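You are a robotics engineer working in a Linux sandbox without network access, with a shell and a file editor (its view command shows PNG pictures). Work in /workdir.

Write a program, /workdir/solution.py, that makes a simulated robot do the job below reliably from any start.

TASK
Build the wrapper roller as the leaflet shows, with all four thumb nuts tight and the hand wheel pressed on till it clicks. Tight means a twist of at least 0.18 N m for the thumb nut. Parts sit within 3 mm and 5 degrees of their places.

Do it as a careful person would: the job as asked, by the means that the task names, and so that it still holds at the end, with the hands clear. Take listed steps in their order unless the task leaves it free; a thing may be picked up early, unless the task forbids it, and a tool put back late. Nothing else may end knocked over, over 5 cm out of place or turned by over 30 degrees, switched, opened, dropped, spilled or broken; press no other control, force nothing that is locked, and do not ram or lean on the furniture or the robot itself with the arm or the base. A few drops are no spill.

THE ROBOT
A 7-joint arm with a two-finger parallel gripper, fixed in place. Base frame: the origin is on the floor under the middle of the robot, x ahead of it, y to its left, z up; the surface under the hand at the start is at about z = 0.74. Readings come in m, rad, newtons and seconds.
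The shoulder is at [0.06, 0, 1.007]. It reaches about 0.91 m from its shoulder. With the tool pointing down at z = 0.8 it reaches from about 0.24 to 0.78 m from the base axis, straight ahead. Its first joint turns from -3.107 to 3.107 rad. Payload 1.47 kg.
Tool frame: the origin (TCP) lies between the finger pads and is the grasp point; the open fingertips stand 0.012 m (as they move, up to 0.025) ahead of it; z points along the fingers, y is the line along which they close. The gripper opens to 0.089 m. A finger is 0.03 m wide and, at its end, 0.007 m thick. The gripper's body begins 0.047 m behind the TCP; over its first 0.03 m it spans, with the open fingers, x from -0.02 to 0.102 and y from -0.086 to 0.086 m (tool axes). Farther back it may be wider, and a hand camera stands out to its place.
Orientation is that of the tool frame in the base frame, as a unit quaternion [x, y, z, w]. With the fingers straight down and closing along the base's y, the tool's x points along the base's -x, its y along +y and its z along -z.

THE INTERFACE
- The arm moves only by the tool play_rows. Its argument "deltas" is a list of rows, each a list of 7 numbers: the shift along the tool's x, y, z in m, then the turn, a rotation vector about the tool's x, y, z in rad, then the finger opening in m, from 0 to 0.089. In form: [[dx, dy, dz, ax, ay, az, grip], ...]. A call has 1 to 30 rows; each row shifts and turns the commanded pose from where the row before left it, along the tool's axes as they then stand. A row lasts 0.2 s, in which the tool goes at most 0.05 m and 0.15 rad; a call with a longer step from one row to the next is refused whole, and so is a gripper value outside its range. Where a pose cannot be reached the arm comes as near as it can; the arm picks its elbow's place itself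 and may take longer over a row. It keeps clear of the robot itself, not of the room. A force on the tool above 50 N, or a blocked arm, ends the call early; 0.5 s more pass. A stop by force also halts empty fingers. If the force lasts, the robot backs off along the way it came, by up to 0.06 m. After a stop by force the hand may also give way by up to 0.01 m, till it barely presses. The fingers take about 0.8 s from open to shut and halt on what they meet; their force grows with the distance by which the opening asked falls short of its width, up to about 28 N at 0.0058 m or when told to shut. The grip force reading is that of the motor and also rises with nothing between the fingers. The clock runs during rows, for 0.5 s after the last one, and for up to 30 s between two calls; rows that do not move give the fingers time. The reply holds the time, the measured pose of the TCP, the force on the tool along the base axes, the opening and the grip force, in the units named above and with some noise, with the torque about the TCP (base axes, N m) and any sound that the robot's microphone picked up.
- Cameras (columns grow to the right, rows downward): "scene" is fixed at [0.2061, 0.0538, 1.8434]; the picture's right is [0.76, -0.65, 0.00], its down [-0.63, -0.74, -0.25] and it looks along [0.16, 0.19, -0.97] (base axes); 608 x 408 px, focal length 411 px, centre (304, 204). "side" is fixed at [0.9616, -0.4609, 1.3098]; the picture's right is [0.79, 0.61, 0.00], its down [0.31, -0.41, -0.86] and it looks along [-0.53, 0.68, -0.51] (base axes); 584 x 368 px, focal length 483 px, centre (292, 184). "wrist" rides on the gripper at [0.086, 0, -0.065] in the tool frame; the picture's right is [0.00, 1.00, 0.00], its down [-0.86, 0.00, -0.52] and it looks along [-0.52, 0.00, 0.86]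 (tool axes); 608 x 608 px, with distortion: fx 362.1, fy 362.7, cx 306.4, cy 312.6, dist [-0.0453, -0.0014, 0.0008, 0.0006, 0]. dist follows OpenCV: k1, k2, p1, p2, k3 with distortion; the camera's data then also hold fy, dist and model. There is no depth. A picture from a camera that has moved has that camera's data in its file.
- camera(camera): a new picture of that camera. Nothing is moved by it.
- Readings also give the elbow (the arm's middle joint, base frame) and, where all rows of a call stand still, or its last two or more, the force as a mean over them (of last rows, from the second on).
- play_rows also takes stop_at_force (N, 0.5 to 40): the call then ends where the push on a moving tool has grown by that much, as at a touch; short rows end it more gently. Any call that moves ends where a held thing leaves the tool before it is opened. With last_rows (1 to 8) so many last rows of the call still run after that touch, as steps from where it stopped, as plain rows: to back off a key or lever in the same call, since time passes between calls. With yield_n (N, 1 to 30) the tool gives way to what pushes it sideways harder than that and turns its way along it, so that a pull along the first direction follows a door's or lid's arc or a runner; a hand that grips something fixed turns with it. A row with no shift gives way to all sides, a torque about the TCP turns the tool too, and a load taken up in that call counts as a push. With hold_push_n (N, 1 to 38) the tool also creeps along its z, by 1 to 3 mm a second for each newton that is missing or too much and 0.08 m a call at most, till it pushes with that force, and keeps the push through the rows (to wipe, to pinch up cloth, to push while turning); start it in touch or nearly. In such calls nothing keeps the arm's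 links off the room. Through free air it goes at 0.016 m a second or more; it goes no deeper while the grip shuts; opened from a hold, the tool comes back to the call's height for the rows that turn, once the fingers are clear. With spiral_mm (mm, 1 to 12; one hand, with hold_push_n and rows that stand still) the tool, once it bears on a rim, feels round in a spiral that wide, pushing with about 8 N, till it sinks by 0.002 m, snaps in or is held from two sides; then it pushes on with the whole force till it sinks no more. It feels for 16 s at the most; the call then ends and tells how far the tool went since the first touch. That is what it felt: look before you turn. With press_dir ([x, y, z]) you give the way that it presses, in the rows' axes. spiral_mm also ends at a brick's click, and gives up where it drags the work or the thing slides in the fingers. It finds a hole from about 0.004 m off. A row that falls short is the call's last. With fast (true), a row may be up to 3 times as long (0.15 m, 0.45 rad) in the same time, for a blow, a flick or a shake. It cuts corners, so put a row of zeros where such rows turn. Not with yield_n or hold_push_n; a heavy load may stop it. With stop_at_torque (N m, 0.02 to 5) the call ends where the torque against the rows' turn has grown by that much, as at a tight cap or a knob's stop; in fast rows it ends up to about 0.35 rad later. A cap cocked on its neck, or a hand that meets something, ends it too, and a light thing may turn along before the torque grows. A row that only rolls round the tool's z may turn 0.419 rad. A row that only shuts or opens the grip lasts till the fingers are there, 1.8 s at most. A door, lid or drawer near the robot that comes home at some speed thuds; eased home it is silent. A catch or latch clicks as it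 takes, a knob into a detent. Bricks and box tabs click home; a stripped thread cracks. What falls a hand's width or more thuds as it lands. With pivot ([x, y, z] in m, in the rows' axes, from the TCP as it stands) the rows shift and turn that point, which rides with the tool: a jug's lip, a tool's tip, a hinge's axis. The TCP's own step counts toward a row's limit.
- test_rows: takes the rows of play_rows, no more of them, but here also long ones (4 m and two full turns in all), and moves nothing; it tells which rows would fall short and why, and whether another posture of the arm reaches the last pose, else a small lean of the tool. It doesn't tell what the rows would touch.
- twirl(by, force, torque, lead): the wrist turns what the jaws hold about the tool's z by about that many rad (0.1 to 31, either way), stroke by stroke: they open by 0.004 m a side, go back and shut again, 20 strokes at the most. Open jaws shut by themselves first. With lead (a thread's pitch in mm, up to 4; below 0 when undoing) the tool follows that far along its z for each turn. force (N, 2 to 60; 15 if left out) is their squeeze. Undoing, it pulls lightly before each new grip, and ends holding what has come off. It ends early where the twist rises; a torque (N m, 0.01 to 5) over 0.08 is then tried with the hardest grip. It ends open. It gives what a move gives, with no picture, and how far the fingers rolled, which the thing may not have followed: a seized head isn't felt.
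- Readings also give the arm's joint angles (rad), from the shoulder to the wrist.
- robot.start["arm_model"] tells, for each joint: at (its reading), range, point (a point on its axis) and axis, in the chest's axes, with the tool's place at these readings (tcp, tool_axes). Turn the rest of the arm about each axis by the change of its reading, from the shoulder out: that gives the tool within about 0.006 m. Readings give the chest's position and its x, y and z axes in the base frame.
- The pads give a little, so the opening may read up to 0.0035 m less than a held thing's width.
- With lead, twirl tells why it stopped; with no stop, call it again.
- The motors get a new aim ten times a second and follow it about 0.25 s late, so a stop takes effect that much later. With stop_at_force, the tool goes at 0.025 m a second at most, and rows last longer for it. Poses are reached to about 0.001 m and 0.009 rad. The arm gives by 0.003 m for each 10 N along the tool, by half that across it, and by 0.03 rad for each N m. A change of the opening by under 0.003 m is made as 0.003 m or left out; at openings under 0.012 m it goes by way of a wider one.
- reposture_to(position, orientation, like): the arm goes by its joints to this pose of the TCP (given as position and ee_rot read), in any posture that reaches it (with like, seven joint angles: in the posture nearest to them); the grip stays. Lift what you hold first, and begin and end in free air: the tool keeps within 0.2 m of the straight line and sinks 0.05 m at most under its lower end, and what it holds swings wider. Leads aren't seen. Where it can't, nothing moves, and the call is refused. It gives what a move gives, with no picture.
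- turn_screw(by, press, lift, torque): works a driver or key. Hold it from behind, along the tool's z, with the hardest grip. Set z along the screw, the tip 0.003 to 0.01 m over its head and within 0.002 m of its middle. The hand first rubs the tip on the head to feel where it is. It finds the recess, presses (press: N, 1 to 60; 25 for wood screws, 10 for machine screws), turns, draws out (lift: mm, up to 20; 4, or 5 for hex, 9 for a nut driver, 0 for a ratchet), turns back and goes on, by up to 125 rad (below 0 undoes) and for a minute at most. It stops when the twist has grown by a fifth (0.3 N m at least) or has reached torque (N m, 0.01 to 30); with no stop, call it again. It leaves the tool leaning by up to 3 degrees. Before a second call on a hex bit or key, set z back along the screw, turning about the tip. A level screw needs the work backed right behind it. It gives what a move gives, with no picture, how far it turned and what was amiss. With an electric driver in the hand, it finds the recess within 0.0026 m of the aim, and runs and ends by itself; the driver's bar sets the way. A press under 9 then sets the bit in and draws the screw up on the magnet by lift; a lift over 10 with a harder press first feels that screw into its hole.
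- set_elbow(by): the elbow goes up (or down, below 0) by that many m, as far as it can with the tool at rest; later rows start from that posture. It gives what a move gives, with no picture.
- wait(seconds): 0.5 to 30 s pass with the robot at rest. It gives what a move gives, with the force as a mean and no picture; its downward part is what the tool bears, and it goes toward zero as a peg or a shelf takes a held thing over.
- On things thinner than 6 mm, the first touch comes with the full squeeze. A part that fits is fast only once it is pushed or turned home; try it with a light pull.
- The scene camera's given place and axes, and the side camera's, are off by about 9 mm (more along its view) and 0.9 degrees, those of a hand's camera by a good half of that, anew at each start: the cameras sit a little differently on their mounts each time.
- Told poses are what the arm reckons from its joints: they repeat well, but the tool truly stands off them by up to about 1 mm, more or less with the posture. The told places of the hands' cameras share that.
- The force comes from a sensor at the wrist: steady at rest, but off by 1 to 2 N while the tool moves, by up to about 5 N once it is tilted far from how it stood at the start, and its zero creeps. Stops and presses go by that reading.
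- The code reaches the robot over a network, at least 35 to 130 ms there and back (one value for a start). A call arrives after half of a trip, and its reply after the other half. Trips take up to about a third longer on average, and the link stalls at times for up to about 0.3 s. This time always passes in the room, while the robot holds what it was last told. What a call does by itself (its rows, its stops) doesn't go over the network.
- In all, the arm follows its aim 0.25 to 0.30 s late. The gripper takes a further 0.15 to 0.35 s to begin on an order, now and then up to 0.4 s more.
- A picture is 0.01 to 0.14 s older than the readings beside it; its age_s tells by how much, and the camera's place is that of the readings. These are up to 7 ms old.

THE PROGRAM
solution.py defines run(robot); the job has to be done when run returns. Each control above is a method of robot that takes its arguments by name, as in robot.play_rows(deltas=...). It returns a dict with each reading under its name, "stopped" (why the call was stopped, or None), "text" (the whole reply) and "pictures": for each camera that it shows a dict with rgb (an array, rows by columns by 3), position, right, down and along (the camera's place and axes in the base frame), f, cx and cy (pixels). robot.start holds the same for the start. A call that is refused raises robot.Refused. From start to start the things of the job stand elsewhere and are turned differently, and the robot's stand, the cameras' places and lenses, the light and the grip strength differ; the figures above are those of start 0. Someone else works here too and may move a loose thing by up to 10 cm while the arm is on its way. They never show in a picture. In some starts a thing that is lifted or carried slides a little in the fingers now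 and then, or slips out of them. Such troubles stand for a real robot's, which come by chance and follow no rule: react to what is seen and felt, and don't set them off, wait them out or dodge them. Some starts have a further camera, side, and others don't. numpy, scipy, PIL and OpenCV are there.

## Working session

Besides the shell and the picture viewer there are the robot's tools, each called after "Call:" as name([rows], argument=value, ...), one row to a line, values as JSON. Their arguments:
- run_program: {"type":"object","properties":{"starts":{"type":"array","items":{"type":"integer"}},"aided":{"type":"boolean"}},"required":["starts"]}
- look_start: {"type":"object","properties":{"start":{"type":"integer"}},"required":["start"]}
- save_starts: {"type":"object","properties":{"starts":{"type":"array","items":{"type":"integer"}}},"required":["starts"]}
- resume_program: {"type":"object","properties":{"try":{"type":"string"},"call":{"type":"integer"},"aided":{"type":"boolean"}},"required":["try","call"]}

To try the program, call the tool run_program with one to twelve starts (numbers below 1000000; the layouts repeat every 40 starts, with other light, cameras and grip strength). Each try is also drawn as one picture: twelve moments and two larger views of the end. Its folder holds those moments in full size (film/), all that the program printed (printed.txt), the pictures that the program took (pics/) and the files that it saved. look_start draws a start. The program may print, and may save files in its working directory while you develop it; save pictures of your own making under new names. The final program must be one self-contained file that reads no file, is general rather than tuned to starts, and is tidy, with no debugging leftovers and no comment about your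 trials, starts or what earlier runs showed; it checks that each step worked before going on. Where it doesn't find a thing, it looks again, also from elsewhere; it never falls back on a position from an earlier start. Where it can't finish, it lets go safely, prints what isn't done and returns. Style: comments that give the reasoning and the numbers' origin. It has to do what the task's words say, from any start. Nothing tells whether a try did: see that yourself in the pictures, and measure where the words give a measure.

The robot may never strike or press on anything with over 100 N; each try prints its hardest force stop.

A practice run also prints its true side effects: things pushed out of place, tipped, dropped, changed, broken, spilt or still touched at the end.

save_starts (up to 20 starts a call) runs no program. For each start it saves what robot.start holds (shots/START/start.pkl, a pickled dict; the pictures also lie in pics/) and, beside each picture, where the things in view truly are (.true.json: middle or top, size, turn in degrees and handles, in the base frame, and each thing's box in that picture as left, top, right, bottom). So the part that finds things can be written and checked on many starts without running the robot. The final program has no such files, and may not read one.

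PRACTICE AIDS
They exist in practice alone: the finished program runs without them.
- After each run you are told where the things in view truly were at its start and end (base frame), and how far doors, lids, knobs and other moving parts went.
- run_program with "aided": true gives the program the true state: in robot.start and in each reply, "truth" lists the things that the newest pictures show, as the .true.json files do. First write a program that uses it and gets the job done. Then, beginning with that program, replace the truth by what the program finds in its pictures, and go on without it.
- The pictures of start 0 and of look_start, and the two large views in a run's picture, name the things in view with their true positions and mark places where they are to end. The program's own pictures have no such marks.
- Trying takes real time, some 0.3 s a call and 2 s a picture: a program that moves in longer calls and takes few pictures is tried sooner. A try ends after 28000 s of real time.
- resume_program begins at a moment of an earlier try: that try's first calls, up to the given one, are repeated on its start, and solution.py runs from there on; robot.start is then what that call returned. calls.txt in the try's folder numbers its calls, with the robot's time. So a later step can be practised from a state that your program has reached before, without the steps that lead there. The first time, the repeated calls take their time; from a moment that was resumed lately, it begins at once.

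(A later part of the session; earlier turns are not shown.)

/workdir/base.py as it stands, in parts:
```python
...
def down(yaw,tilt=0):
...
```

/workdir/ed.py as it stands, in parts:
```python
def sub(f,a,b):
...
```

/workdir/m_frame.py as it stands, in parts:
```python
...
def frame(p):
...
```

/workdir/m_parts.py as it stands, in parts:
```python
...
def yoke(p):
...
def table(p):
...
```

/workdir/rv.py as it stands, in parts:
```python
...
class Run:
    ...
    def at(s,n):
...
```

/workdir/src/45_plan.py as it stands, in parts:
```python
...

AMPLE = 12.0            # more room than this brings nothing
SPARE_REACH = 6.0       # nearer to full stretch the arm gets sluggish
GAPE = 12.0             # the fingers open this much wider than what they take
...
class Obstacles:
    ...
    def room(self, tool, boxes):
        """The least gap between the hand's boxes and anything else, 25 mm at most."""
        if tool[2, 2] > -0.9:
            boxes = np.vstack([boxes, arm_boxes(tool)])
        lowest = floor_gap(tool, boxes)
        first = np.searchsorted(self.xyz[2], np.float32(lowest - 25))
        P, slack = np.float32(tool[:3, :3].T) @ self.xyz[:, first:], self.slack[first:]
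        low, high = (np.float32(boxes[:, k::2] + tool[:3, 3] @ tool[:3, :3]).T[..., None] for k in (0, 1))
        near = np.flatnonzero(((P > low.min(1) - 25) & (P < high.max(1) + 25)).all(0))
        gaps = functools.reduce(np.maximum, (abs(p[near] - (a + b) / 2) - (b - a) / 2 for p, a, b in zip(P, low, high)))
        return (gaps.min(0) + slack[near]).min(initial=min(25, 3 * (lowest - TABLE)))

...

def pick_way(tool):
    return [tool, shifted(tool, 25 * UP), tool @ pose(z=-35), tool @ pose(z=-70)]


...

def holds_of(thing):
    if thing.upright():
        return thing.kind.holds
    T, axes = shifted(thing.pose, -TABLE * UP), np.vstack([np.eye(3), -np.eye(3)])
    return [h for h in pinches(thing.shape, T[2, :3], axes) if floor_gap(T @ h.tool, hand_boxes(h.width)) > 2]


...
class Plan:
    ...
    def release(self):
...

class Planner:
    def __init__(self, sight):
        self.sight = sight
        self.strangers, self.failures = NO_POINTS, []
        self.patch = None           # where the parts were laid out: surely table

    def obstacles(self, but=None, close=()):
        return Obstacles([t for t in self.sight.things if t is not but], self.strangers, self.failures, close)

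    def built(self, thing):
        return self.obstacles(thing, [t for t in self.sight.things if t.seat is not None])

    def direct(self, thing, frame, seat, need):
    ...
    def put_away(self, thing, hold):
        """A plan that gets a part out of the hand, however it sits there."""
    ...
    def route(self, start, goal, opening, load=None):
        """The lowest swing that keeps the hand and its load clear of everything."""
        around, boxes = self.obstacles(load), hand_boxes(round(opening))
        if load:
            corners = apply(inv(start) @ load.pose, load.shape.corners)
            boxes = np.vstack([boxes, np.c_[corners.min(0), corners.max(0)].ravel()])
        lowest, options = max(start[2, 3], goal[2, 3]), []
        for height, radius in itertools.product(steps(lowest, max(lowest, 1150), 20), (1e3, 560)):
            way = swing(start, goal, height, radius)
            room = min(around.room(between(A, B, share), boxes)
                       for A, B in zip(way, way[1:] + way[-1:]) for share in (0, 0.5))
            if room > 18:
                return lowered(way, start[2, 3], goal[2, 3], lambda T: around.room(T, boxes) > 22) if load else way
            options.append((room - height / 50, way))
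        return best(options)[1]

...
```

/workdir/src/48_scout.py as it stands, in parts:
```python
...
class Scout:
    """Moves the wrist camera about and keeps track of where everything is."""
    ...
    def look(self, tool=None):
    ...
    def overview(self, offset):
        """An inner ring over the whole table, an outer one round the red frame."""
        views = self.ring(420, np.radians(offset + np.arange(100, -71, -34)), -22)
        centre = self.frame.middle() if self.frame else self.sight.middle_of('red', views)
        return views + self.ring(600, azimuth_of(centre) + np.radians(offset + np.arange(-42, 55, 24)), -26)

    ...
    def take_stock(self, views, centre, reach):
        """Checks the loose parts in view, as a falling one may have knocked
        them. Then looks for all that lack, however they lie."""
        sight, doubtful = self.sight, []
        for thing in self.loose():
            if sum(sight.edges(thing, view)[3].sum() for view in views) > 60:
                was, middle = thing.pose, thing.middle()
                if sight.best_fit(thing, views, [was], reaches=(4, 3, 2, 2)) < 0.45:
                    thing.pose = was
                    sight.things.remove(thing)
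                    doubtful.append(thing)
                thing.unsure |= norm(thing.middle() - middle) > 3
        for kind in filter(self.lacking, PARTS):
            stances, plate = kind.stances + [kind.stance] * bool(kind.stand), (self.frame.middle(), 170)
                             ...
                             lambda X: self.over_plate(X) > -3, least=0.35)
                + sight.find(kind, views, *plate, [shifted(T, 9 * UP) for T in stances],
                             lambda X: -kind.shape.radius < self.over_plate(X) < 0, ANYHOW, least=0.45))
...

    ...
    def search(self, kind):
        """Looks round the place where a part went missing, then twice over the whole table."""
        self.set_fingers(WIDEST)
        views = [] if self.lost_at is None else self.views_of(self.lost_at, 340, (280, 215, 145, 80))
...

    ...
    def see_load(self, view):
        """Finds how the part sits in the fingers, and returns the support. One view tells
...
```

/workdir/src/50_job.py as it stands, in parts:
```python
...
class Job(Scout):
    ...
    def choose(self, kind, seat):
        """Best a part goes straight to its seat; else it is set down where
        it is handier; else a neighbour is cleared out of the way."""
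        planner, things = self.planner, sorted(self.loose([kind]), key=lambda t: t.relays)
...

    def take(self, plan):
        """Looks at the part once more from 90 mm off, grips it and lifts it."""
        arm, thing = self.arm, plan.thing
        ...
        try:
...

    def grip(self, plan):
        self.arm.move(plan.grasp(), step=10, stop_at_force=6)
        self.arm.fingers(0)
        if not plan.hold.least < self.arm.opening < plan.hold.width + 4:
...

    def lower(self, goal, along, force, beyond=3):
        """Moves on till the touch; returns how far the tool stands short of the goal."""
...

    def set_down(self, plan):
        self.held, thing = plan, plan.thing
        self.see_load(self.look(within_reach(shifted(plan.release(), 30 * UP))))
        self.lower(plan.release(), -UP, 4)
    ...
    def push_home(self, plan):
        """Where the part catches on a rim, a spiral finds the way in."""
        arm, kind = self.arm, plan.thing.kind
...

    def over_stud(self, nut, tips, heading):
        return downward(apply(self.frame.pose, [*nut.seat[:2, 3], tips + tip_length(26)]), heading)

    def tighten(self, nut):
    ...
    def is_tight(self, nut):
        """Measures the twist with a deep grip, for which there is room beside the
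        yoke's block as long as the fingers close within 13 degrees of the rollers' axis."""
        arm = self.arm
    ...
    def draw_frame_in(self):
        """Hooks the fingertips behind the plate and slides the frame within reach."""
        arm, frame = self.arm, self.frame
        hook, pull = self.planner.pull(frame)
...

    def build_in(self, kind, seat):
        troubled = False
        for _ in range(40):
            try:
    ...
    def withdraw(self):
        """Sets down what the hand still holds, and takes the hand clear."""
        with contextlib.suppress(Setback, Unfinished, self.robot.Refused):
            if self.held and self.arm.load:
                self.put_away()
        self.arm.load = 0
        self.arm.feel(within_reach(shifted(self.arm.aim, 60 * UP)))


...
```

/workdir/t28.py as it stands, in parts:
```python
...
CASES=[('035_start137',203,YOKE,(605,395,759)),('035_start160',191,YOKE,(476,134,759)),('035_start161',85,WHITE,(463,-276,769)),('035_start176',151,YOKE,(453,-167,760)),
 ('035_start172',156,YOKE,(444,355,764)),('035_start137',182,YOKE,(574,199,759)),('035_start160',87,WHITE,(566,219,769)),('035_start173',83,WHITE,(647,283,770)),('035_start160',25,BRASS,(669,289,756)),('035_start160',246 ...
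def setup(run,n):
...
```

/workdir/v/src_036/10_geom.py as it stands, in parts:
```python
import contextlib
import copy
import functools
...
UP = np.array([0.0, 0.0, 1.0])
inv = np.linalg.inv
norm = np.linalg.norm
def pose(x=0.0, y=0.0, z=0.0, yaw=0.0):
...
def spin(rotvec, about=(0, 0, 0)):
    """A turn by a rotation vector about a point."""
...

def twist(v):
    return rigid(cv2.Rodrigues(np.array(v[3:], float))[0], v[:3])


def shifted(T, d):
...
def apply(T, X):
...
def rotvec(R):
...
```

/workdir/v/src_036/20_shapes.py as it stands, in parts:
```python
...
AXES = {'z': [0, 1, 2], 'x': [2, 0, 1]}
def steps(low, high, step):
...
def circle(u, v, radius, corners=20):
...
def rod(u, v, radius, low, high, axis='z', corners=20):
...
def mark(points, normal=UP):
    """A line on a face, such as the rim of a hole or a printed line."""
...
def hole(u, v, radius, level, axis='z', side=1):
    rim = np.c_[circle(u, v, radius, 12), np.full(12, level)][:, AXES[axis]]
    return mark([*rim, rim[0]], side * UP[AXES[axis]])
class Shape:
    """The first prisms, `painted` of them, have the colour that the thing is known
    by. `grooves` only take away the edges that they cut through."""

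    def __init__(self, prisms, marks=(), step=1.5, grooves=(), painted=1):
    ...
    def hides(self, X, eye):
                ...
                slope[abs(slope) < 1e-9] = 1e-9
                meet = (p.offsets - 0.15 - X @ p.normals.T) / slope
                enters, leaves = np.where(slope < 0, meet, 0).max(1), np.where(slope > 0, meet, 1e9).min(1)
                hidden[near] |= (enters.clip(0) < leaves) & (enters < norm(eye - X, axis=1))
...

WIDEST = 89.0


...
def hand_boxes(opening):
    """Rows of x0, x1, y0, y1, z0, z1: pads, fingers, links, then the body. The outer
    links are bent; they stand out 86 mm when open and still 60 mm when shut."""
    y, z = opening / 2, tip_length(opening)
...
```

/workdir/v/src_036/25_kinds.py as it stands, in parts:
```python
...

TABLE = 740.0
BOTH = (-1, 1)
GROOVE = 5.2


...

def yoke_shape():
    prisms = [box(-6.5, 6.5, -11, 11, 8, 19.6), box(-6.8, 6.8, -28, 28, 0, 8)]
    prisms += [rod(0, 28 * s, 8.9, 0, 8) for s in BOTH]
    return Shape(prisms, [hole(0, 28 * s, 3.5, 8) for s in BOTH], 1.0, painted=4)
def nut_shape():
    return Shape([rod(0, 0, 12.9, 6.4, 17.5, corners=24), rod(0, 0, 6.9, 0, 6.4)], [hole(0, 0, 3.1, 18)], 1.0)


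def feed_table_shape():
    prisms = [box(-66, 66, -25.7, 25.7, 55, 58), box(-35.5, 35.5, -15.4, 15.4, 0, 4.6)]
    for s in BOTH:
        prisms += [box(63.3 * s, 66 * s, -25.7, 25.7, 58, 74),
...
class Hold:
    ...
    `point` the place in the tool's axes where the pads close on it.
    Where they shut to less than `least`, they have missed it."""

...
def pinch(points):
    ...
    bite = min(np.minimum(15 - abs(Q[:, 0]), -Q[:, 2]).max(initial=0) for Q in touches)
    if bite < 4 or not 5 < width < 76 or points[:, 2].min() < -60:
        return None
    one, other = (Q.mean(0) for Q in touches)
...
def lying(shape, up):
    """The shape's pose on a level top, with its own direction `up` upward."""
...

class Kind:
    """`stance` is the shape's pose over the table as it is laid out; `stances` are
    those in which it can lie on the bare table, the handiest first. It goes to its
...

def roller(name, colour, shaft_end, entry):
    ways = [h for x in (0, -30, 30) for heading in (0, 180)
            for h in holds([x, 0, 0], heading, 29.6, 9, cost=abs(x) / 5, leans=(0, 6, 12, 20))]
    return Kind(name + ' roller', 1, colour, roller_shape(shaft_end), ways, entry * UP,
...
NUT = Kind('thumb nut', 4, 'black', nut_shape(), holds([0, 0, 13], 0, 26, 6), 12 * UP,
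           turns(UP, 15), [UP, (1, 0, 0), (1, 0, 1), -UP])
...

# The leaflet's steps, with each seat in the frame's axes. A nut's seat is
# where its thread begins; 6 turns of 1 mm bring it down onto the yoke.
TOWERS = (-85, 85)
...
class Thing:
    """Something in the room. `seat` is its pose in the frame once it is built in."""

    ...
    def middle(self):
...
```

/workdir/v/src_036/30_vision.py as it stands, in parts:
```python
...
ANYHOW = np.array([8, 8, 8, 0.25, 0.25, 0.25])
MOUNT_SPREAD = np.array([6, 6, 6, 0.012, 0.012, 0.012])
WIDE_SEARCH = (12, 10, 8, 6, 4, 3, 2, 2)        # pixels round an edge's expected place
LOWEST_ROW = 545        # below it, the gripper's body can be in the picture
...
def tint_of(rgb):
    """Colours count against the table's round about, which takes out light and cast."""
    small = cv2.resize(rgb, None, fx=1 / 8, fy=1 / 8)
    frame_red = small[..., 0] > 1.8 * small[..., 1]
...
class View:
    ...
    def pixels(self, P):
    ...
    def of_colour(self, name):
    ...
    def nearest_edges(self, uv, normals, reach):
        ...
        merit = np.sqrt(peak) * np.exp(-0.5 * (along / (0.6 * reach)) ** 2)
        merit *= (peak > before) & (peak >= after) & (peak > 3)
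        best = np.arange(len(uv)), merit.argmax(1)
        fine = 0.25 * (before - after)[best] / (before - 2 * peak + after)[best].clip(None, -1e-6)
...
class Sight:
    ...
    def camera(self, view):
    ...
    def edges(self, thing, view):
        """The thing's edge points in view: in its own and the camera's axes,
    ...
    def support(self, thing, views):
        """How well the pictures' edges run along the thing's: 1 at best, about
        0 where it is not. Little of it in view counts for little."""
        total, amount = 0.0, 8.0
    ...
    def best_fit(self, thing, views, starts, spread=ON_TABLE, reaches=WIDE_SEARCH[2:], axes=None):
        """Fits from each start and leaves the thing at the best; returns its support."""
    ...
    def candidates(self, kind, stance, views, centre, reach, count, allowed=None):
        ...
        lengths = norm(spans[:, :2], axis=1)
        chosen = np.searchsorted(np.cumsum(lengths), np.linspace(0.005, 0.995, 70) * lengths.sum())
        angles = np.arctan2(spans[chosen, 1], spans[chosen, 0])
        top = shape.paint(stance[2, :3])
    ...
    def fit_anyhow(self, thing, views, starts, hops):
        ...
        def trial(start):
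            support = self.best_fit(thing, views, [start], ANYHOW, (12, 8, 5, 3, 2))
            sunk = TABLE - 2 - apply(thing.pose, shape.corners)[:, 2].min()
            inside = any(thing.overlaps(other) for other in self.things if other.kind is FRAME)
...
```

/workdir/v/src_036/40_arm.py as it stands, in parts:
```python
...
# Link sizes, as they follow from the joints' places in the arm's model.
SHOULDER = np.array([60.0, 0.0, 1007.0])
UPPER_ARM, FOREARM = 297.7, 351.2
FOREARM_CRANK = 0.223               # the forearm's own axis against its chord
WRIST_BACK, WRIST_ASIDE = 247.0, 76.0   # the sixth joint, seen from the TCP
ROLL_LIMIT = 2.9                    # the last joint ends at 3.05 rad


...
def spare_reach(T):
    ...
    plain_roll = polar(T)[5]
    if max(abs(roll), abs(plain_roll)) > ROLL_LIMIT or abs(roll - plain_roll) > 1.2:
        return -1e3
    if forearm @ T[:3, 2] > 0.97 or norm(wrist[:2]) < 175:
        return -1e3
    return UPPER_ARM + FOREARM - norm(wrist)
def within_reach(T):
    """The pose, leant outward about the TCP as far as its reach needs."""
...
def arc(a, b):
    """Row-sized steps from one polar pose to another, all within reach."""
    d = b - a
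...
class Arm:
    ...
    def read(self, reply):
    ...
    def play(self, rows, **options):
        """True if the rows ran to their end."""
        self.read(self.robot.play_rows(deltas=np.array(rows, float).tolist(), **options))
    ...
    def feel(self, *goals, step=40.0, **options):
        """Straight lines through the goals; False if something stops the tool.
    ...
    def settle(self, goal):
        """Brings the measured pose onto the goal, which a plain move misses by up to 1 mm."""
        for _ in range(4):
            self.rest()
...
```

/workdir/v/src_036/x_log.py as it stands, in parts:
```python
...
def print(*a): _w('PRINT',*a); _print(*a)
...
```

View /workdir/v/a.png

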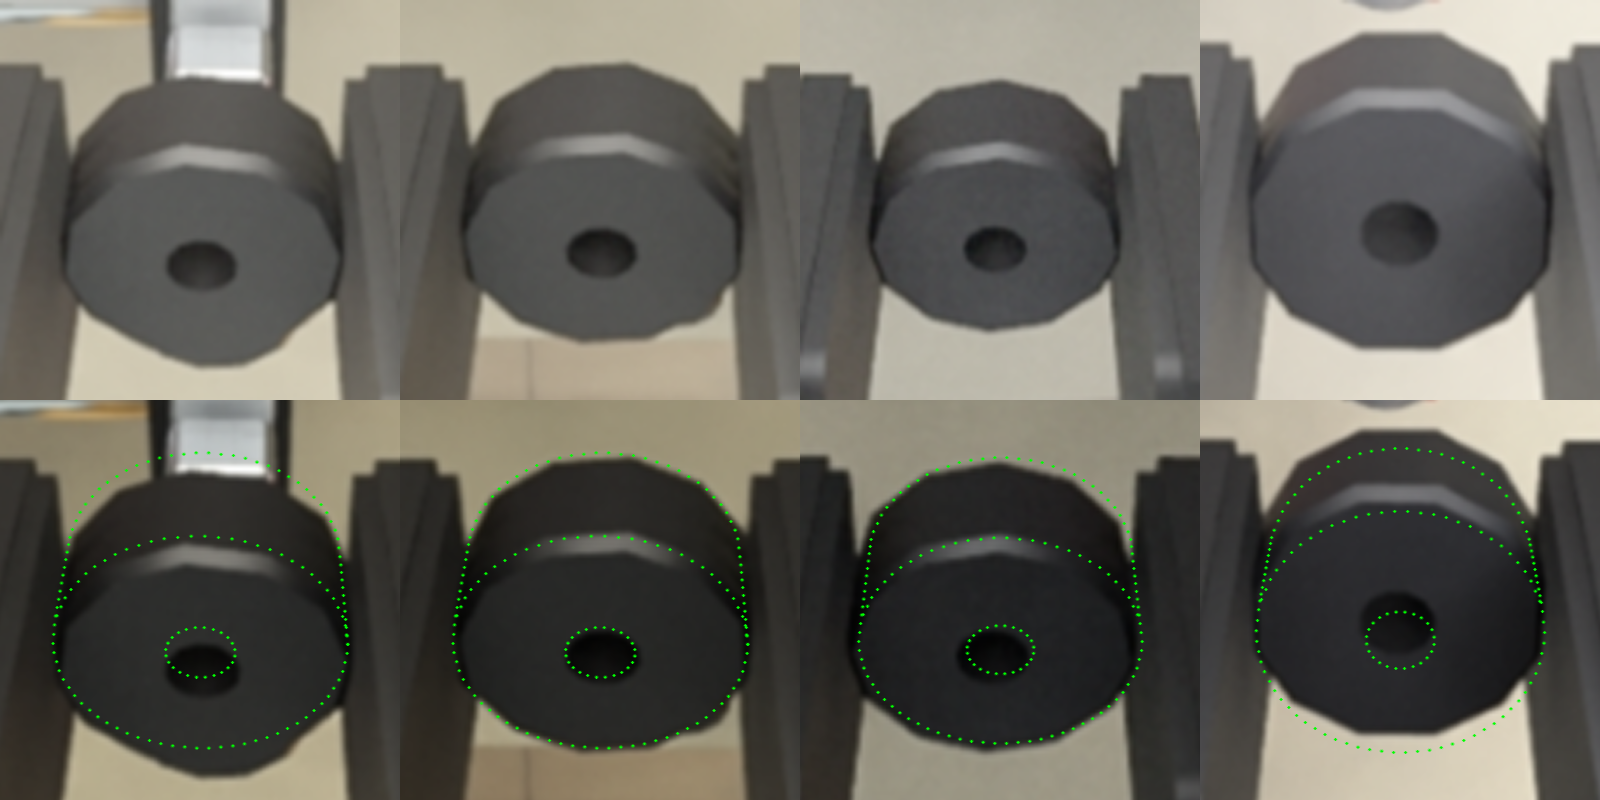

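```bash
cd /workdir && export OMP_NUM_THREADS=1 OPENBLAS_NUM_THREADS=1 && cat > t32.py <<'E'
from rv import *
import types,os
cases=[]
for run in sorted(glob.glob('runs/03[467]_start*')):
    r=Run(os.path.basename(run)); prev=False
    for x in r.st:
        now=any(h and name=='thumb nut' for name,_,_,h in x['things'])
        if now and not prev and 24<x['opening']<29: cases.append(r.at(x['pic']))
        prev=now
print(len(cases))
def ring(r,z,n=24):
    p=np.c_[circle(0,0,r,n),np.full(n,z)]; return mark([*p,p[0]])
V={'old':nut_shape(),
 'c17/11.8':Shape([rod(0,0,12.9,6.4,17,corners=24),rod(0,0,6.9,0,6.4)],[hole(0,0,3.1,18),ring(11.8,18)],1.0),
 'c16.8/11.8':Shape([rod(0,0,13,6.4,16.8,corners=24),rod(0,0,6.9,0,6.4)],[hole(0,0,3.1,18),ring(11.8,18)],1.0),
 'c17/12':Shape([rod(0,0,13,6.8,17,corners=24),rod(0,0,6.9,0,6.8)],[hole(0,0,3.2,18),ring(12,18)],1.0),
 'plain17':Shape([rod(0,0,13,6.4,17,corners=24),rod(0,0,6.9,0,6.4)],[hole(0,0,3.1,18)],1.0),
 'plain18':Shape([rod(0,0,12.9,6.4,18,corners=24),rod(0,0,6.9,0,6.4)],[hole(0,0,3.1,18)],1.0)}
for name,shape in V.items():
    o=[]
    for S,v,h,x in cases:
        T0=h.pose; h.shape=shape; taken=inv(v.tool)@T0
        sc=Scout.__new__(Scout); sc.sight=S; sc.held=types.SimpleNamespace(thing=h,as_taken=taken,hold=types.SimpleNamespace(point=apply(taken,[0,0,13])))
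        sup=sc.see_load(v); d=(h.pose-T0)[:3,3]; o.append((sup,norm(d[:2]),abs(d[2]),np.degrees(norm(rotvec(inv(T0)@h.pose))),*(d@v.tool[:3,:3]))); h.pose=T0
    o=np.array(o); print(name,'sup %.2f min %.2f'%(o[:,0].mean(),o[:,0].min()),'tilted',(o[:,3]>1.5).sum(),'xy>1',(o[:,1]>1).sum(),'median',np.median(o[:,1:],0).round(2),flush=True)
E
time python t32.py
```

```text
75
old sup 0.59 min 0.45 tilted 19 xy>1 15 median [ 0.37  0.34  0.09  0.08  0.   -0.18]
c17/11.8 sup 0.63 min 0.46 tilted 6 xy>1 6 median [ 0.37  0.37  0.44 -0.07 -0.   -0.32]
c16.8/11.8 sup 0.64 min 0.46 tilted 3 xy>1 4 median [ 0.34  0.34  0.43 -0.12  0.01 -0.31]
c17/12 sup 0.66 min 0.49 tilted 2 xy>1 3 median [ 0.34  0.33  0.32 -0.04  0.   -0.28]
plain17 sup 0.61 min 0.45 tilted 3 xy>1 3 median [ 0.33  0.3   0.2  -0.12 -0.   -0.23]
plain18 sup 0.63 min 0.45 tilted 25 xy>1 9 median [ 0.33  0.28  0.25  0.13  0.01 -0.07]
real	8m42.177s
user	8m41.111s
sys	0m1.644s
```

```bash
cd /workdir && export OMP_NUM_THREADS=1 OPENBLAS_NUM_THREADS=1 && python - <<'E'
from ed import sub
sub('20_shapes.py','''    rim = np.c_[circle(u, v, radius, 12), np.full(12, level)][:, AXES[axis]]''','''    rim = np.c_[circle(u, v, radius, 24), np.full(24, level)][:, AXES[axis]]''')
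sub('25_kinds.py','''    return Shape([rod(0, 0, 12.9, 6.4, 17.5, corners=24), rod(0, 0, 6.9, 0, 6.4)], [hole(0, 0, 3.1, 18)], 1.0)''',
'''    """The knob's top has a chamfer of 1 mm, whose two rims both show from near by."""
    return Shape([rod(0, 0, 13, 6.8, 17, corners=24), rod(0, 0, 6.9, 0, 6.8)],
                 [hole(0, 0, radius, 18) for radius in (3.2, 12)], 1.0)''')
E
./mk.sh src/x_log.py; cat dv.py | head -21; cat > t33.py <<'E'
from rv import *
import os,re
old=Shape([rod(0, 0, 12.9, 6.4, 17.5, corners=24), rod(0, 0, 6.9, 0, 6.4)], [hole(0, 0, 3.1, 18)], 1.0); new=NUT.shape
res={'survey':[], 'aim':[], 'inspect':[]}
for run in sorted(glob.glob('runs/037_start*')):
    r=Run(os.path.basename(run)); L=open(run+'/log.txt').read()
    first=next(y for y in r.st if len(y['things'])>10); S,v,h,x=r.at(first['pic'])
    views=[r.at(n)[1] for n in range(1,12)]
    for t in S.things:
        if t.kind is NUT:
            T=t.pose; o=[]
            for sh in (old,new): t.shape=sh; o+=[S.best_fit(t,views,[T]),norm((t.pose-T)[:3,3])]
            res['survey'].append(o)
    for n in re.findall(r'TAKE thumb.*\n.*aim +p(\d+)',L):
        S,v,h,x=r.at(int(n)); t=min((t for t in S.things if t.kind is NUT and t.seat is None),key=lambda t:norm(t.middle()-v.tool[:3,3])); T=t.pose; o=[]
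        for sh in (old,new): t.shape=sh; o+=[S.best_fit(t,[v],[T]),norm((t.pose-T)[:3,3])]
        res['aim'].append(o)
    for n in re.findall(r'INSPECT p(\d+) thumb',L):
        S,v,h,x=r.at(int(n)); t=min((t for t in S.things if t.kind is NUT and t.seat is not None),key=lambda t:norm(v.pixels(apply(inv(S.camera(v)),[t.middle()]))[0]-[306,312])); T=t.pose; o=[]
        for sh in (old,new): t.shape=sh; o+=[S.best_fit(t,[v],[T],np.r_[.7,.7,4.7,.03,.03,.03],(4,3,2,2),pose(*t.middle())),norm((t.pose-T)[:3,3])]
        res['inspect'].append(o)
for k,o in res.items(): o=np.array(o); print(k,len(o),'mean',o.mean(0).round(2),'min',o.min(0).round(2),'max',o.max(0).round(2))
E
time python t33.py
```

```text
2033 solution.py
"dev helpers on the recorded surveys"
import time, json, pickle, glob, sys
exec(''.join(open(f).read() for f in sorted(glob.glob('/workdir/src/[0-9]*.py'))))
from ds import *
from geo import load
from mont import montage
D=np.radians
def told(p): return rigid(Rotation.from_matrix(np.c_[p['right'],p['down'],p['along']]).as_matrix(),1e3*p['position'])
def views(s):
    known,sh=shots(s); V=[]
    for f,l in sh:
        p=load(f); v=View(p,rigid(Rotation.from_quat(l['ee_rot']).as_matrix(),1e3*np.array(l['position'])),1e3*l['opening']); v.tag=l['tag']; v.told=told(p); v.name=f; V.append(v)
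    return known,V
def truth(known,name):
    out=[]
    for k in known:
        if name.split()[-1] in k['name'] and name.split()[0] in k['name']:
            c=1e3*np.array(k['centre']); T=pose(c[0],c[1],740,D(k['yaw']))
            T=T@{'frame':pose(10,-8.5),'drive roller':pose(-7.5,0,21),'upper roller':pose(3.5,0,21),'gear guard':pose(-5.7)}.get(name,pose())
            out.append(T)
    return out
survey 32 mean [0.83 0.02 0.83 0.13] min [0.72 0.   0.76 0.04] max [0.87 0.04 0.87 0.39]
aim 36 mean [0.77 0.48 0.79 0.49] min [0.71 0.07 0.69 0.09] max [0.85 1.42 0.85 1.4 ]
inspect 64 mean [0.57 2.03 0.63 2.08] min [0.04 0.1  0.02 0.02] max [0.78 5.58 0.82 5.67]
real	0m33.651s
user	0m33.968s
sys	0m1.121s
```

```bash
cd /workdir && cp solution.py v/before_tidy.py && cat ed.py && python - <<'E'
from ed import sub
sub('10_geom.py','''import contextlib
''','''"""Builds the wrapper roller in the order of its leaflet.

All is seen through the wrist camera: models of the frame and the parts are matched to the
edges in its pictures, and the frame also shows how the camera truly sits on the hand.
For each step the planner picks a hold that has room both on the table and at the seat.
The part is looked at before it is gripped, again in the fingers and once more in its seat.
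What goes wrong raises a Setback, and the step goes on from what is then seen.
"""

import contextlib
''')
sub('10_geom.py','''def twist(v):
''','''def twist(v):
    """The pose for a shift and a rotation vector, six numbers in all."""
''')
sub('20_shapes.py','''WIDEST = 89.0
''','''WIDEST = 89.0           # the gripper's full opening
''')
sub('20_shapes.py','''    links are bent; they stand out 86 mm when open and still 60 mm when shut."""''','''    links are bent; they stand out 86 mm when open and still 60 mm when shut. Sizes
    are those of the robot's description, filled in from pictures of the hand."""''')
sub('20_shapes.py','''    """The first prisms, `painted` of them, have the colour that the thing is known
    by. `grooves` only take away the edges that they cut through."""''','''    """The first prisms, `painted` of them, have the colour that the thing is known
    by. `grooves` only take away the edges that they cut through. Edge points lie
    `step` mm apart, the skin's points twice as far."""''')
sub('20_shapes.py','''                meet = (p.offsets - 0.15 - X @ p.normals.T) / slope
''','''                # The prism is shrunk a little, so that it does not hide its own edges.
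                meet = (p.offsets - 0.15 - X @ p.normals.T) / slope
''')
sub('25_kinds.py','''TABLE = 740.0
BOTH = (-1, 1)
GROOVE = 5.2
''','''TABLE = 740.0           # its height, from the robot's description
BOTH = (-1, 1)
GROOVE = 5.2            # the radius of a bearing's groove for a shaft
''')
sub('25_kinds.py','''def yoke_shape():
''','''def yoke_shape():
    """A block on a bar with two eyes; the origin lies under its middle."""
''')
sub('25_kinds.py','''def feed_table_shape():
''','''def feed_table_shape():
    """A tray with two walls, on two sleeves; the origin lies under its middle."""
''')
sub('25_kinds.py','''    Where they shut to less than `least`, they have missed it."""''','''    Where they shut to less than `least`, they have missed it: the pads give by 3.5 mm.
    The `cost` is in mm of room round the hand that would be given up to avoid it."""''')
sub('25_kinds.py','''    if bite < 4 or not 5 < width < 76 or points[:, 2].min() < -60:
''','''    # It needs 4 mm of pad, room for the fingers to gape and 60 mm at most up to the palm.
    if bite < 4 or not 5 < width < 76 or points[:, 2].min() < -60:
''')
sub('25_kinds.py','''def roller(name, colour, shaft_end, entry):
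''','''def roller(name, colour, shaft_end, entry):
    """Held round the barrel, best at its middle. Its gear's colour tells which roller it is."""
''')
sub('25_kinds.py','''# The leaflet's steps, with each seat in the frame's axes. A nut's seat is
# where its thread begins; 6 turns of 1 mm bring it down onto the yoke.''','''# The leaflet's steps, with each seat in the frame's axes; the heights add up from the parts'
# sizes. A nut's seat is where its thread begins; 6 turns of 1 mm bring it down onto the yoke.''')
sub('25_kinds.py','''    """Something in the room. `seat` is its pose in the frame once it is built in."""''','''    """Something in the room. `seat` is its pose in the frame once it is built in. It is
    `unsure` till it has been seen from near by; `relays` counts how often it was set down."""''')
sub('30_vision.py','''MOUNT_SPREAD = np.array([6, 6, 6, 0.012, 0.012, 0.012])
''','''# The camera sits off its told place by about 5 mm and half a degree.
MOUNT_SPREAD = np.array([6, 6, 6, 0.012, 0.012, 0.012])
''')
sub('30_vision.py','''    """Colours count against the table's round about, which takes out light and cast."""''','''    """Colours count against the table's round about, which takes out light and cast.
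    That is the median over 200 pixels, without the frame, which can fill so much."""''')
sub('30_vision.py','''        merit *= (peak > before) & (peak >= after) & (peak > 3)
''','''        # Slopes under 3 grey levels are grain; from 18 on an edge counts in full.
        merit *= (peak > before) & (peak >= after) & (peak > 3)
''')
sub('30_vision.py','''        """How well the pictures' edges run along the thing's: 1 at best, about
        0 where it is not. Little of it in view counts for little."""''','''        """How well the pictures' edges run along the thing's: 1 at best, about 0 where it
        is not. Little of it in view counts for little. Some edges are always too faint to
        show, so a true fit has 0.5 to 0.85; all limits on it lie just under that range."""''')
sub('30_vision.py','''        chosen = np.searchsorted(np.cumsum(lengths), np.linspace(0.005, 0.995, 70) * lengths.sum())
''','''        # With 70 points of outline and 23 of paint, the colour has a quarter of the say.
        chosen = np.searchsorted(np.cumsum(lengths), np.linspace(0.005, 0.995, 70) * lengths.sum())
''')
sub('30_vision.py','''            support = self.best_fit(thing, views, [start], ANYHOW, (12, 8, 5, 3, 2))
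''','''            """Poses that sink into the table or the frame cannot be true."""
            support = self.best_fit(thing, views, [start], ANYHOW, (12, 8, 5, 3, 2))
''')
sub('40_arm.py','''SHOULDER = np.array([60.0, 0.0, 1007.0])
UPPER_ARM, FOREARM = 297.7, 351.2
FOREARM_CRANK = 0.223               # the forearm's own axis against its chord
WRIST_BACK, WRIST_ASIDE = 247.0, 76.0   # the sixth joint, seen from the TCP
ROLL_LIMIT = 2.9                    # the last joint ends at 3.05 rad
''','''SHOULDER = np.array([60.0, 0.0, 1007.0])
UPPER_ARM, FOREARM = 297.7, 351.2
FOREARM_CRANK = 0.223                   # the forearm's own axis against its chord
WRIST_BACK, WRIST_ASIDE = 247.0, 76.0   # the sixth joint, seen from the TCP
ROLL_LIMIT = 2.9                        # the last joint ends at 3.05 rad
''')
sub('40_arm.py','''    if max(abs(roll), abs(plain_roll)) > ROLL_LIMIT or abs(roll - plain_roll) > 1.2:
        return -1e3
    if forearm''','''    if max(abs(roll), abs(plain_roll)) > ROLL_LIMIT or abs(roll - plain_roll) > 1.2:
        return -1e3
    # With the tool in line with the forearm the wrist flips; near its own column the arm is in its way.
    if forearm''')
sub('40_arm.py','''    """Row-sized steps from one polar pose to another, all within reach."""''','''    """Steps from one polar pose to another, all within reach and each short enough for one row."""''')
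sub('40_arm.py','''        """True if the rows ran to their end."""''','''        """True if the rows ran to their end. Else the robot goes on from where it stands, so `aim` does too."""''')
sub('40_arm.py','''        """Brings the measured pose onto the goal, which a plain move misses by up to 1 mm."""''','''        """Brings the measured pose onto the goal, which a plain move misses by up to 1 mm.
        That is as much play as the parts have in their seats."""''')
sub('45_plan.py','''AMPLE = 12.0            # more room than this brings nothing
''','''AMPLE = 12.0            # more room round the hand than this brings nothing
''')
sub('45_plan.py','''        """The least gap between the hand's boxes and anything else, 25 mm at most."""''','''        """The least gap between the hand's boxes and anything else, 25 mm at most. The table's
        height is known well, so its gap counts threefold. A tool that leans by over 25 degrees
        brings the wrist down too."""''')
sub('45_plan.py','''def pick_way(tool):
''','''def pick_way(tool):
    """The poses by which the hand comes to a part along its fingers and lifts it."""
''')
sub('45_plan.py','''def holds_of(thing):
''','''def holds_of(thing):
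    """The usual holds of an upright part, else those that its shape allows as it lies."""
''')
sub('45_plan.py','''class Planner:
''','''class Planner:
    """`need` is the room that the hand must have: 5 mm cover the errors of
    sight and arm at their worst, 1.5 mm those of a near look."""

''')
sub('45_plan.py','''        """The lowest swing that keeps the hand and its load clear of everything."""''','''        """The lowest swing that keeps the hand and its load clear of everything by 18 mm,
        for moving rows cut corners. Drawn in to 560 mm, it passes inside the leaflet."""''')
sub('48_scout.py','''        """An inner ring over the whole table, an outer one round the red frame."""''','''        """An inner ring over the whole table, an outer one round the red frame. Neighbouring
        views lie 250 mm apart and take in over 600 mm, so each place shows in two at least."""''')
sub('48_scout.py','''        """Looks round the place where a part went missing, then twice over the whole table."""''','''        """Looks round the place where a part went missing, then twice over the whole table.
        230 mm allow for one that was moved by 100 mm or has bounced."""''')
sub('48_scout.py','''        """Checks the loose parts in view, as a falling one may have knocked
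        them. Then looks for all that lack, however they lie."""''','''        """Checks the loose parts of which enough is in view, as a falling one may
        have knocked them. Then looks for all that lack, however they lie."""''')
sub('50_job.py','''        """Best a part goes straight to its seat; else it is set down where
        it is handier; else a neighbour is cleared out of the way."""''','''        """Best a part goes straight to its seat; else it is set down where it is handier, up to
        six times, as one that lies upside down takes several; else a neighbour is cleared away."""''')
sub('50_job.py','''        """Looks at the part once more from 90 mm off, grips it and lifts it."""''','''        """Looks at the part once more from 90 mm off, grips it and lifts it. If it lies over
        6 mm from where the hold was planned, the room for the fingers is no longer known."""''')
sub('50_job.py','''    def grip(self, plan):
''','''    def grip(self, plan):
        """Stops of 4 to 8 N lie safely over the 2 N that the force reads wrong in motion."""
''')
sub('50_job.py','''    def set_down(self, plan):
''','''    def set_down(self, plan):
        """Lets the part go on the table. It may rock or fall over there, so it is looked at anew."""
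''')
sub('50_job.py','''        """Where the part catches on a rim, a spiral finds the way in."""''','''        """Where the part catches on a rim, a spiral finds the way in. The wheel is a push fit:
        it is pressed harder each time till it clicks, and the arm gives by 0.5 mm or so for each N."""''')
sub('50_job.py','''    def over_stud(self, nut, tips, heading):
''','''    def over_stud(self, nut, tips, heading):
        """The tool's pose with the fingertips `tips` mm over the table, when shut on the 26 mm knob."""
''')
sub('50_job.py','''        """Measures the twist with a deep grip, for which there is room beside the
        yoke's block as long as the fingers close within 13 degrees of the rollers' axis."""''','''        """Measures the twist with a deep grip, for which there is room beside the yoke's block
        as long as the fingers close within 13 degrees of the rollers' axis. They turn through
        those 26 degrees in ten steps."""''')
sub('50_job.py','''        """Hooks the fingertips behind the plate and slides the frame within reach."""''','''        """Hooks the fingertips behind the plate and slides the frame within reach.
        Parts that lie in its way are cleared first."""''')
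sub('50_job.py','''    def build_in(self, kind, seat):
''','''    def build_in(self, kind, seat):
        """A step takes three or four rounds, and each setback about as many more."""
''')
sub('50_job.py','''        """Sets down what the hand still holds, and takes the hand clear."""
        with contextlib.suppress(Setback, Unfinished, self.robot.Refused):
            if self.held and self.arm.load:
                self.put_away()
        self.arm.load = 0
        self.arm.feel(within_reach(shifted(self.arm.aim, 60 * UP)))
''','''        """Sets down what the hand still holds, at a free place or else
        on whatever lies under it, and takes the hand clear."""
        arm, troubles = self.arm, contextlib.suppress(Setback, Unfinished, self.robot.Refused)
        with troubles:
            if arm.load:
                self.put_away()
        with troubles:
            if arm.load:
                self.lower(shifted(arm.aim, (TABLE - arm.aim[2, 3]) * UP), -UP, 4)
                self.release(GAPE)
        with troubles:
            arm.feel(within_reach(shifted(arm.aim, 60 * UP)))
''')
E
./mk.sh src/x_log.py; awk 'length>120{print FILENAME": "FNR": "length}' src/[0-9]*.py
```

```text
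def sub(f,a,b):
    f='/workdir/src/'+f; s=open(f).read(); assert s.count(a)==1,(f,a,s.count(a)); open(f,'w').write(s.replace(a,b))
2084 solution.py
```

```bash
cd /workdir && python - <<'E'
from ed import sub
sub('50_job.py','''        it is pressed harder each time till it clicks, and the arm gives by 0.5 mm or so for each N."""''','''        it is pressed harder each time till it clicks, aimed beyond its seat by what the arm gives."""''')
sub('45_plan.py','''Drawn in to 560 mm, it passes inside the leaflet."""''','''Drawn in to 560 mm, it can go higher and misses the leaflet."""''')
E
cat t28.py; echo ----; cat t29.py; grep -h -A3 "LOSE yoke" runs/035_start160/log.txt runs/035_start176/log.txt runs/035_start137/log.txt | cut -c1-220 | tail -40
```

```text
from rv import *
CASES=[('035_start137',203,YOKE,(605,395,759)),('035_start160',191,YOKE,(476,134,759)),('035_start161',85,WHITE,(463,-276,769)),('035_start176',151,YOKE,(453,-167,760)),
 ('035_start172',156,YOKE,(444,355,764)),('035_start137',182,YOKE,(574,199,759)),('035_start160',87,WHITE,(566,219,769)),('035_start173',83,WHITE,(647,283,770)),('035_start160',25,BRASS,(669,289,756)),('035_start160',246,NUT,(482,182,763)),('030_start57',64,WHITE,(0,0,0))]
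def setup(run,n):
    r,S,P,v=world_at(run,n); V=[r.at(k)[1] for k in range(n-3,n+1)]
    J=Job.__new__(Job); J.sight,J.planner,J.frame,J.shams=S,P,S.things[0],[]; return r,J,V
if __name__=='__main__':
  for run,n,kind,c in CASES[int(sys.argv[1])::2]:
    r,J,V=setup(run,n); S=J.sight; t0=time.time(); out=[]
    for floor in (0,7,14):
        for st in kind.stances:
            for T in S.candidates(kind,shifted(st,floor*UP),V,J.frame.middle(),190,5):
                t=Thing(kind,T); s=S.best_fit(t,V,[T],ANYHOW if floor==7 else ON_TABLE,(8,6,4,3,2)); X=t.skin()
                sunk=max(p.depth(apply(inv(J.frame.pose),X)).max() for p in FRAME.shape.prisms)
                if not any(t.overlaps(o) for o in S.things[1:]): out.append((s,floor,S.colour_share(t,V),norm(t.middle()-c),sunk,sum(S.edges(t,v)[3].sum() for v in V),apply(inv(J.frame.pose),t.middle()).round()))
    print(run,kind.name,'%.0fs'%(time.time()-t0)); seen=[]
    for o in sorted(out,key=lambda o:-o[0]):
        if len(seen)<4 and all(norm(o[6]-x)>15 for x in seen): seen.append(o[6]); print('   s%.2f fl%d col%.2f d%.0f sunk%.0f amount%.0f'%o[:6],o[6])
----
from t28 import *
for run,n,kind,c in CASES[int(sys.argv[1])::2]:
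    r,J,V=setup(run,n); S=J.sight; t0=time.time(); old=list(S.things); c0=apply(S.camera(V[0]),[0,0,340])
    J.take_stock(V,c0,230)
    print(run,n,'%.0fs'%(time.time()-t0),[(t.kind.name[:5],round(t.support,2),'d%.0f'%norm(t.middle()-c),t.pose[2,:3].round(1).tolist()) for t in S.things if t not in old])
t1953 c1054 LOSE yoke(470 -173 833 up -0.00 -0.01 1.00) p147 0.73 
t1977 c1073 STOCK p151 gone [] unsure []
t2067 c1123 STOCK p162 gone [] unsure []
t2156 c1174 STOCK p173 gone [] unsure ['yoke(476 -181 764 up -0.00 -0.00 -1.00)']
t2215 c1195 LOSE yoke(476 -203 753 up 0.77 0.00 -0.64) p178 0.46 
t2215 c1195 PRINT Setback: the yoke was not at its place
t2273 c1215 STOCK p182 gone [] unsure []
t2365 c1267 STOCK p193 gone [] unsure []
--
t2511 c1339 LOSE yoke(476 -203 754 up 0.81 0.09 -0.58) p209 0.42 
t2511 c1339 PRINT Setback: the yoke was not at its place
t2568 c1359 STOCK p213 gone [] unsure []
t2659 c1411 STOCK p224 gone [] unsure ['yoke(481 -129 764 up -0.00 0.00 -1.00)']
t2721 c1433 LOSE yoke(483 -154 764 up -0.00 0.00 -1.00) p229 0.33 
t2721 c1433 PRINT Setback: the yoke was not at its place
t2781 c1455 STOCK p233 gone [] unsure []
t2871 c1506 STOCK p244 gone [] unsure ['yoke(481 -130 764 up -0.00 0.00 -1.00)']
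t2932 c1528 LOSE yoke(483 -154 764 up -0.00 0.00 -1.00) p249 0.31 
t2932 c1528 PRINT Setback: the yoke was not at its place
t2992 c1550 STOCK p253 gone [] unsure []
t3082 c1601 STOCK p264 gone [] unsure ['yoke(251 -524 752 up 0.96 0.07 -0.26)']
t3150 c1627 LOSE yoke(252 -518 749 up 0.93 -0.00 -0.37) p269 0.28 
t3150 c1627 PRINT Setback: the yoke was not at its place
t3210 c1649 STOCK p273 gone [] unsure []
t3304 c1702 STOCK p284 gone [] unsure []
--
t2412 c1301 LOSE yoke(576 201 785 up -0.00 0.00 1.00) p178 0.65 
t2436 c1320 STOCK p182 gone [] unsure ['feed (872 119 777 up 0.00 0.00 1.00)', 'gear (399 299 790 up 0.00 0.00 1.00)', 'yoke(546 238 750 up -0.00 0.00 -1.00)']
t2483 c1342 EXAMINE p187 yoke(574 199 759 up 0.04 -0.25 0.97) 0.60 
t2483 c1342 TAKE yoke(617 28 750 up 0.00 0.00 1.00) final hold w14 c0.0 lean 0
--
t2703 c1457 LOSE yoke(603 393 785 up 0.00 -0.00 1.00) p199 0.66 
t2730 c1477 STOCK p203 gone [] unsure ['feed (873 118 777 up 0.00 0.00 1.00)', 'gear (399 299 790 up 0.00 0.00 1.00)', 'yoke(747 441 750 up -0.00 -0.00 -1.00)']
t2773 c1495 LOSE yoke(753 441 753 up -0.68 0.00 0.74) p206 0.45 
t2773 c1495 PRINT Setback: the yoke was not at its place
t2825 c1508 STOCK p208 gone [] unsure ['feed (873 118 777 up 0.00 0.00 1.00)', 'gear (399 299 790 up 0.00 0.00 1.00)', 'yoke(883 356 749 up 1.00 0.00 -0.10)']
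t2825 c1508 LOSE yoke(883 356 749 up 1.00 0.00 -0.10) p208 0.00 
t2825 c1508 PRINT Setback: the yoke was not at its place
t2825 c1508 Traceback (most recent call last):
  File "solution.py", line 2016, in run
```

```bash
cd /workdir && export OMP_NUM_THREADS=1 OPENBLAS_NUM_THREADS=1 && cat > t34.py <<'E'
from t28 import *
rows=[]
for run,n,kind,c in [CASES[i] for i in (1,3,5)]:
    r,J,V=setup(run,n); S=J.sight; row=[]
    print(run,apply(inv(J.frame.pose),c).round())
    for v in V:
        u=v.pixels(apply(inv(S.camera(v)),[c]))[0]; raw=((v.image[:,:,::-1]/16)**2-8).clip(0,255).astype(np.uint8)
        im=cv2.getRectSubPix(raw,(130,130),(float(u[0]),float(u[1]))); m=cv2.getRectSubPix(v.of_colour('grey'),(130,130),(float(u[0]),float(u[1])))
        row.append(np.hstack([cv2.resize(im,(260,260),interpolation=cv2.INTER_CUBIC),cv2.resize(np.dstack([m*255]*3).astype(np.uint8),(130,260))]))
    rows.append(np.hstack(row))
cv2.imwrite('v/a.png',np.vstack(rows))
E
python t34.py
```

```text
035_start160 [ 18. -76.  19.]
035_start176 [  9. -67.  20.]
035_start137 [ 20. -75.  19.]
```

View /workdir/v/a.png

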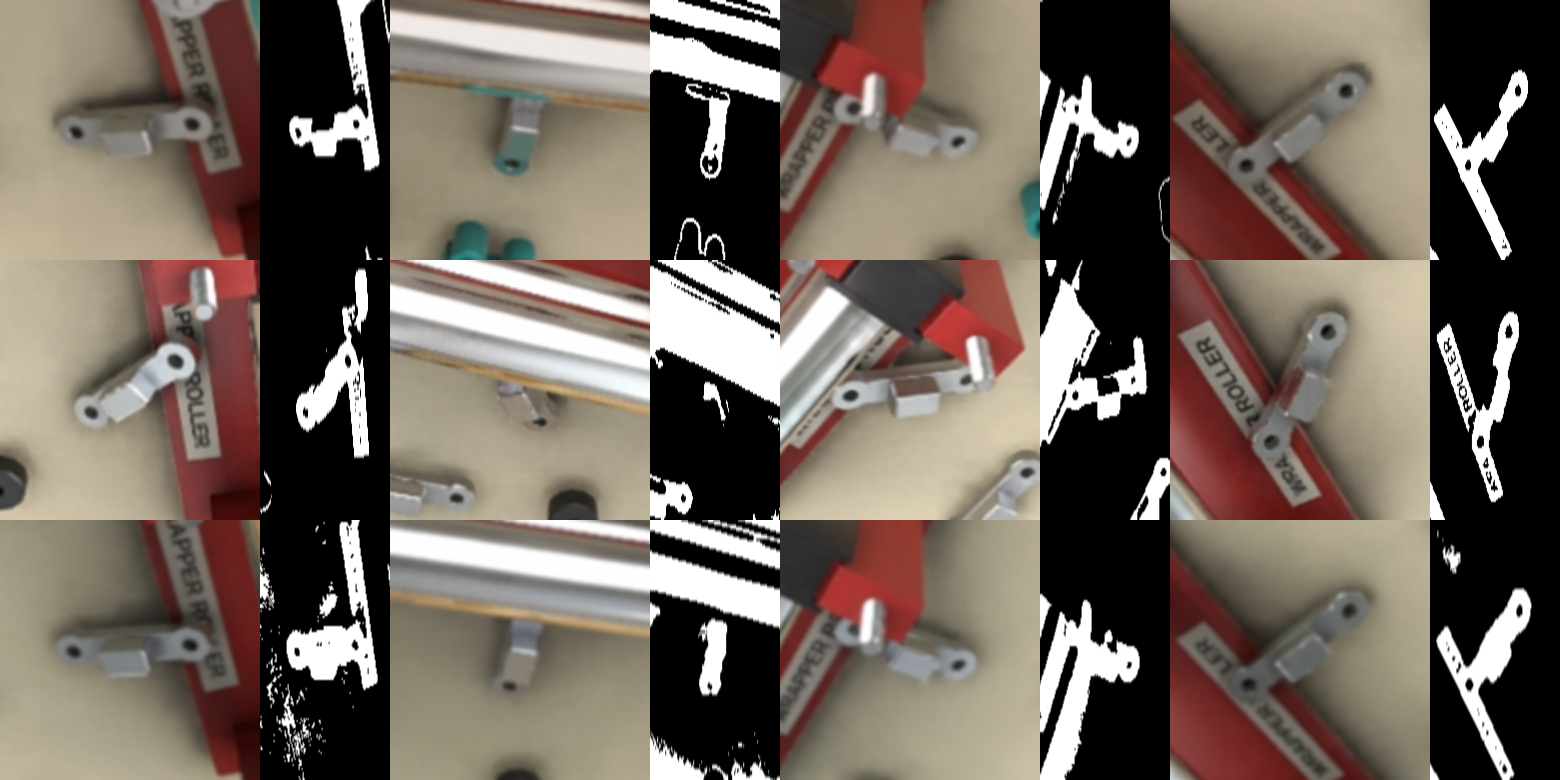

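```bash
cd /workdir && export OMP_NUM_THREADS=1 OPENBLAS_NUM_THREADS=1 && python - <<'E'
from ed import sub
sub('25_kinds.py','''class Kind:
''','''def propped(shape, stance):
    """The stance with either end on the frame's 14 mm plate, whose rim bears on it at four fifths of its length."""
    extent = np.ptp(apply(stance, shape.corners), axis=0)[:2]
    tilt = np.arctan(14 / (0.8 * extent.max())) * np.eye(3)[extent.argmin()]
    return [lying(shape, (spin(s * tilt) @ stance)[2, :3]) for s in BOTH]


class Kind:
''')
sub('48_scout.py','''[shifted(T, 9 * UP) for T in stances],''','''[P for T in stances for P in propped(kind.shape, T)],''')
E
(python t29.py 0 > v/o0.txt 2>&1 & python t29.py 1 > v/o1.txt 2>&1; wait); cat v/o0.txt v/o1.txt
```

```text
035_start137 203 28s [('yoke', np.float64(0.73), 'd1', [-0.0, 0.3, 1.0])]
035_start161 85 30s [('white', np.float64(0.64), 'd1', [-0.0, 0.0, 1.0])]
035_start172 156 32s [('yoke', np.float64(0.62), 'd1', [0.0, -0.0, 1.0])]
035_start160 87 70s [('feed ', np.float64(0.75), 'd272', [0.0, 0.0, 1.0]), ('white', np.float64(0.7), 'd1', [0.0, -0.0, 1.0])]
035_start160 25 32s [('brass', np.float64(0.6), 'd91', [-0.0, 1.0, 0.0])]
030_start57 64 28s [('white', np.float64(0.61), 'd951', [1.0, -0.0, 0.0])]
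035_start160 191 33s [('yoke', np.float64(0.62), 'd1', [0.0, -0.3, 1.0])]
035_start176 151 36s [('yoke', np.float64(0.62), 'd0', [0.2, 0.3, 0.9])]
035_start137 182 33s [('yoke', np.float64(0.59), 'd0', [-0.0, 0.2, 1.0])]
035_start173 83 32s [('white', np.float64(0.68), 'd1', [-0.0, -0.0, 1.0])]
035_start160 246 45s [('thumb', np.float64(0.57), 'd1', [-0.0, -0.0, 1.0])]
```

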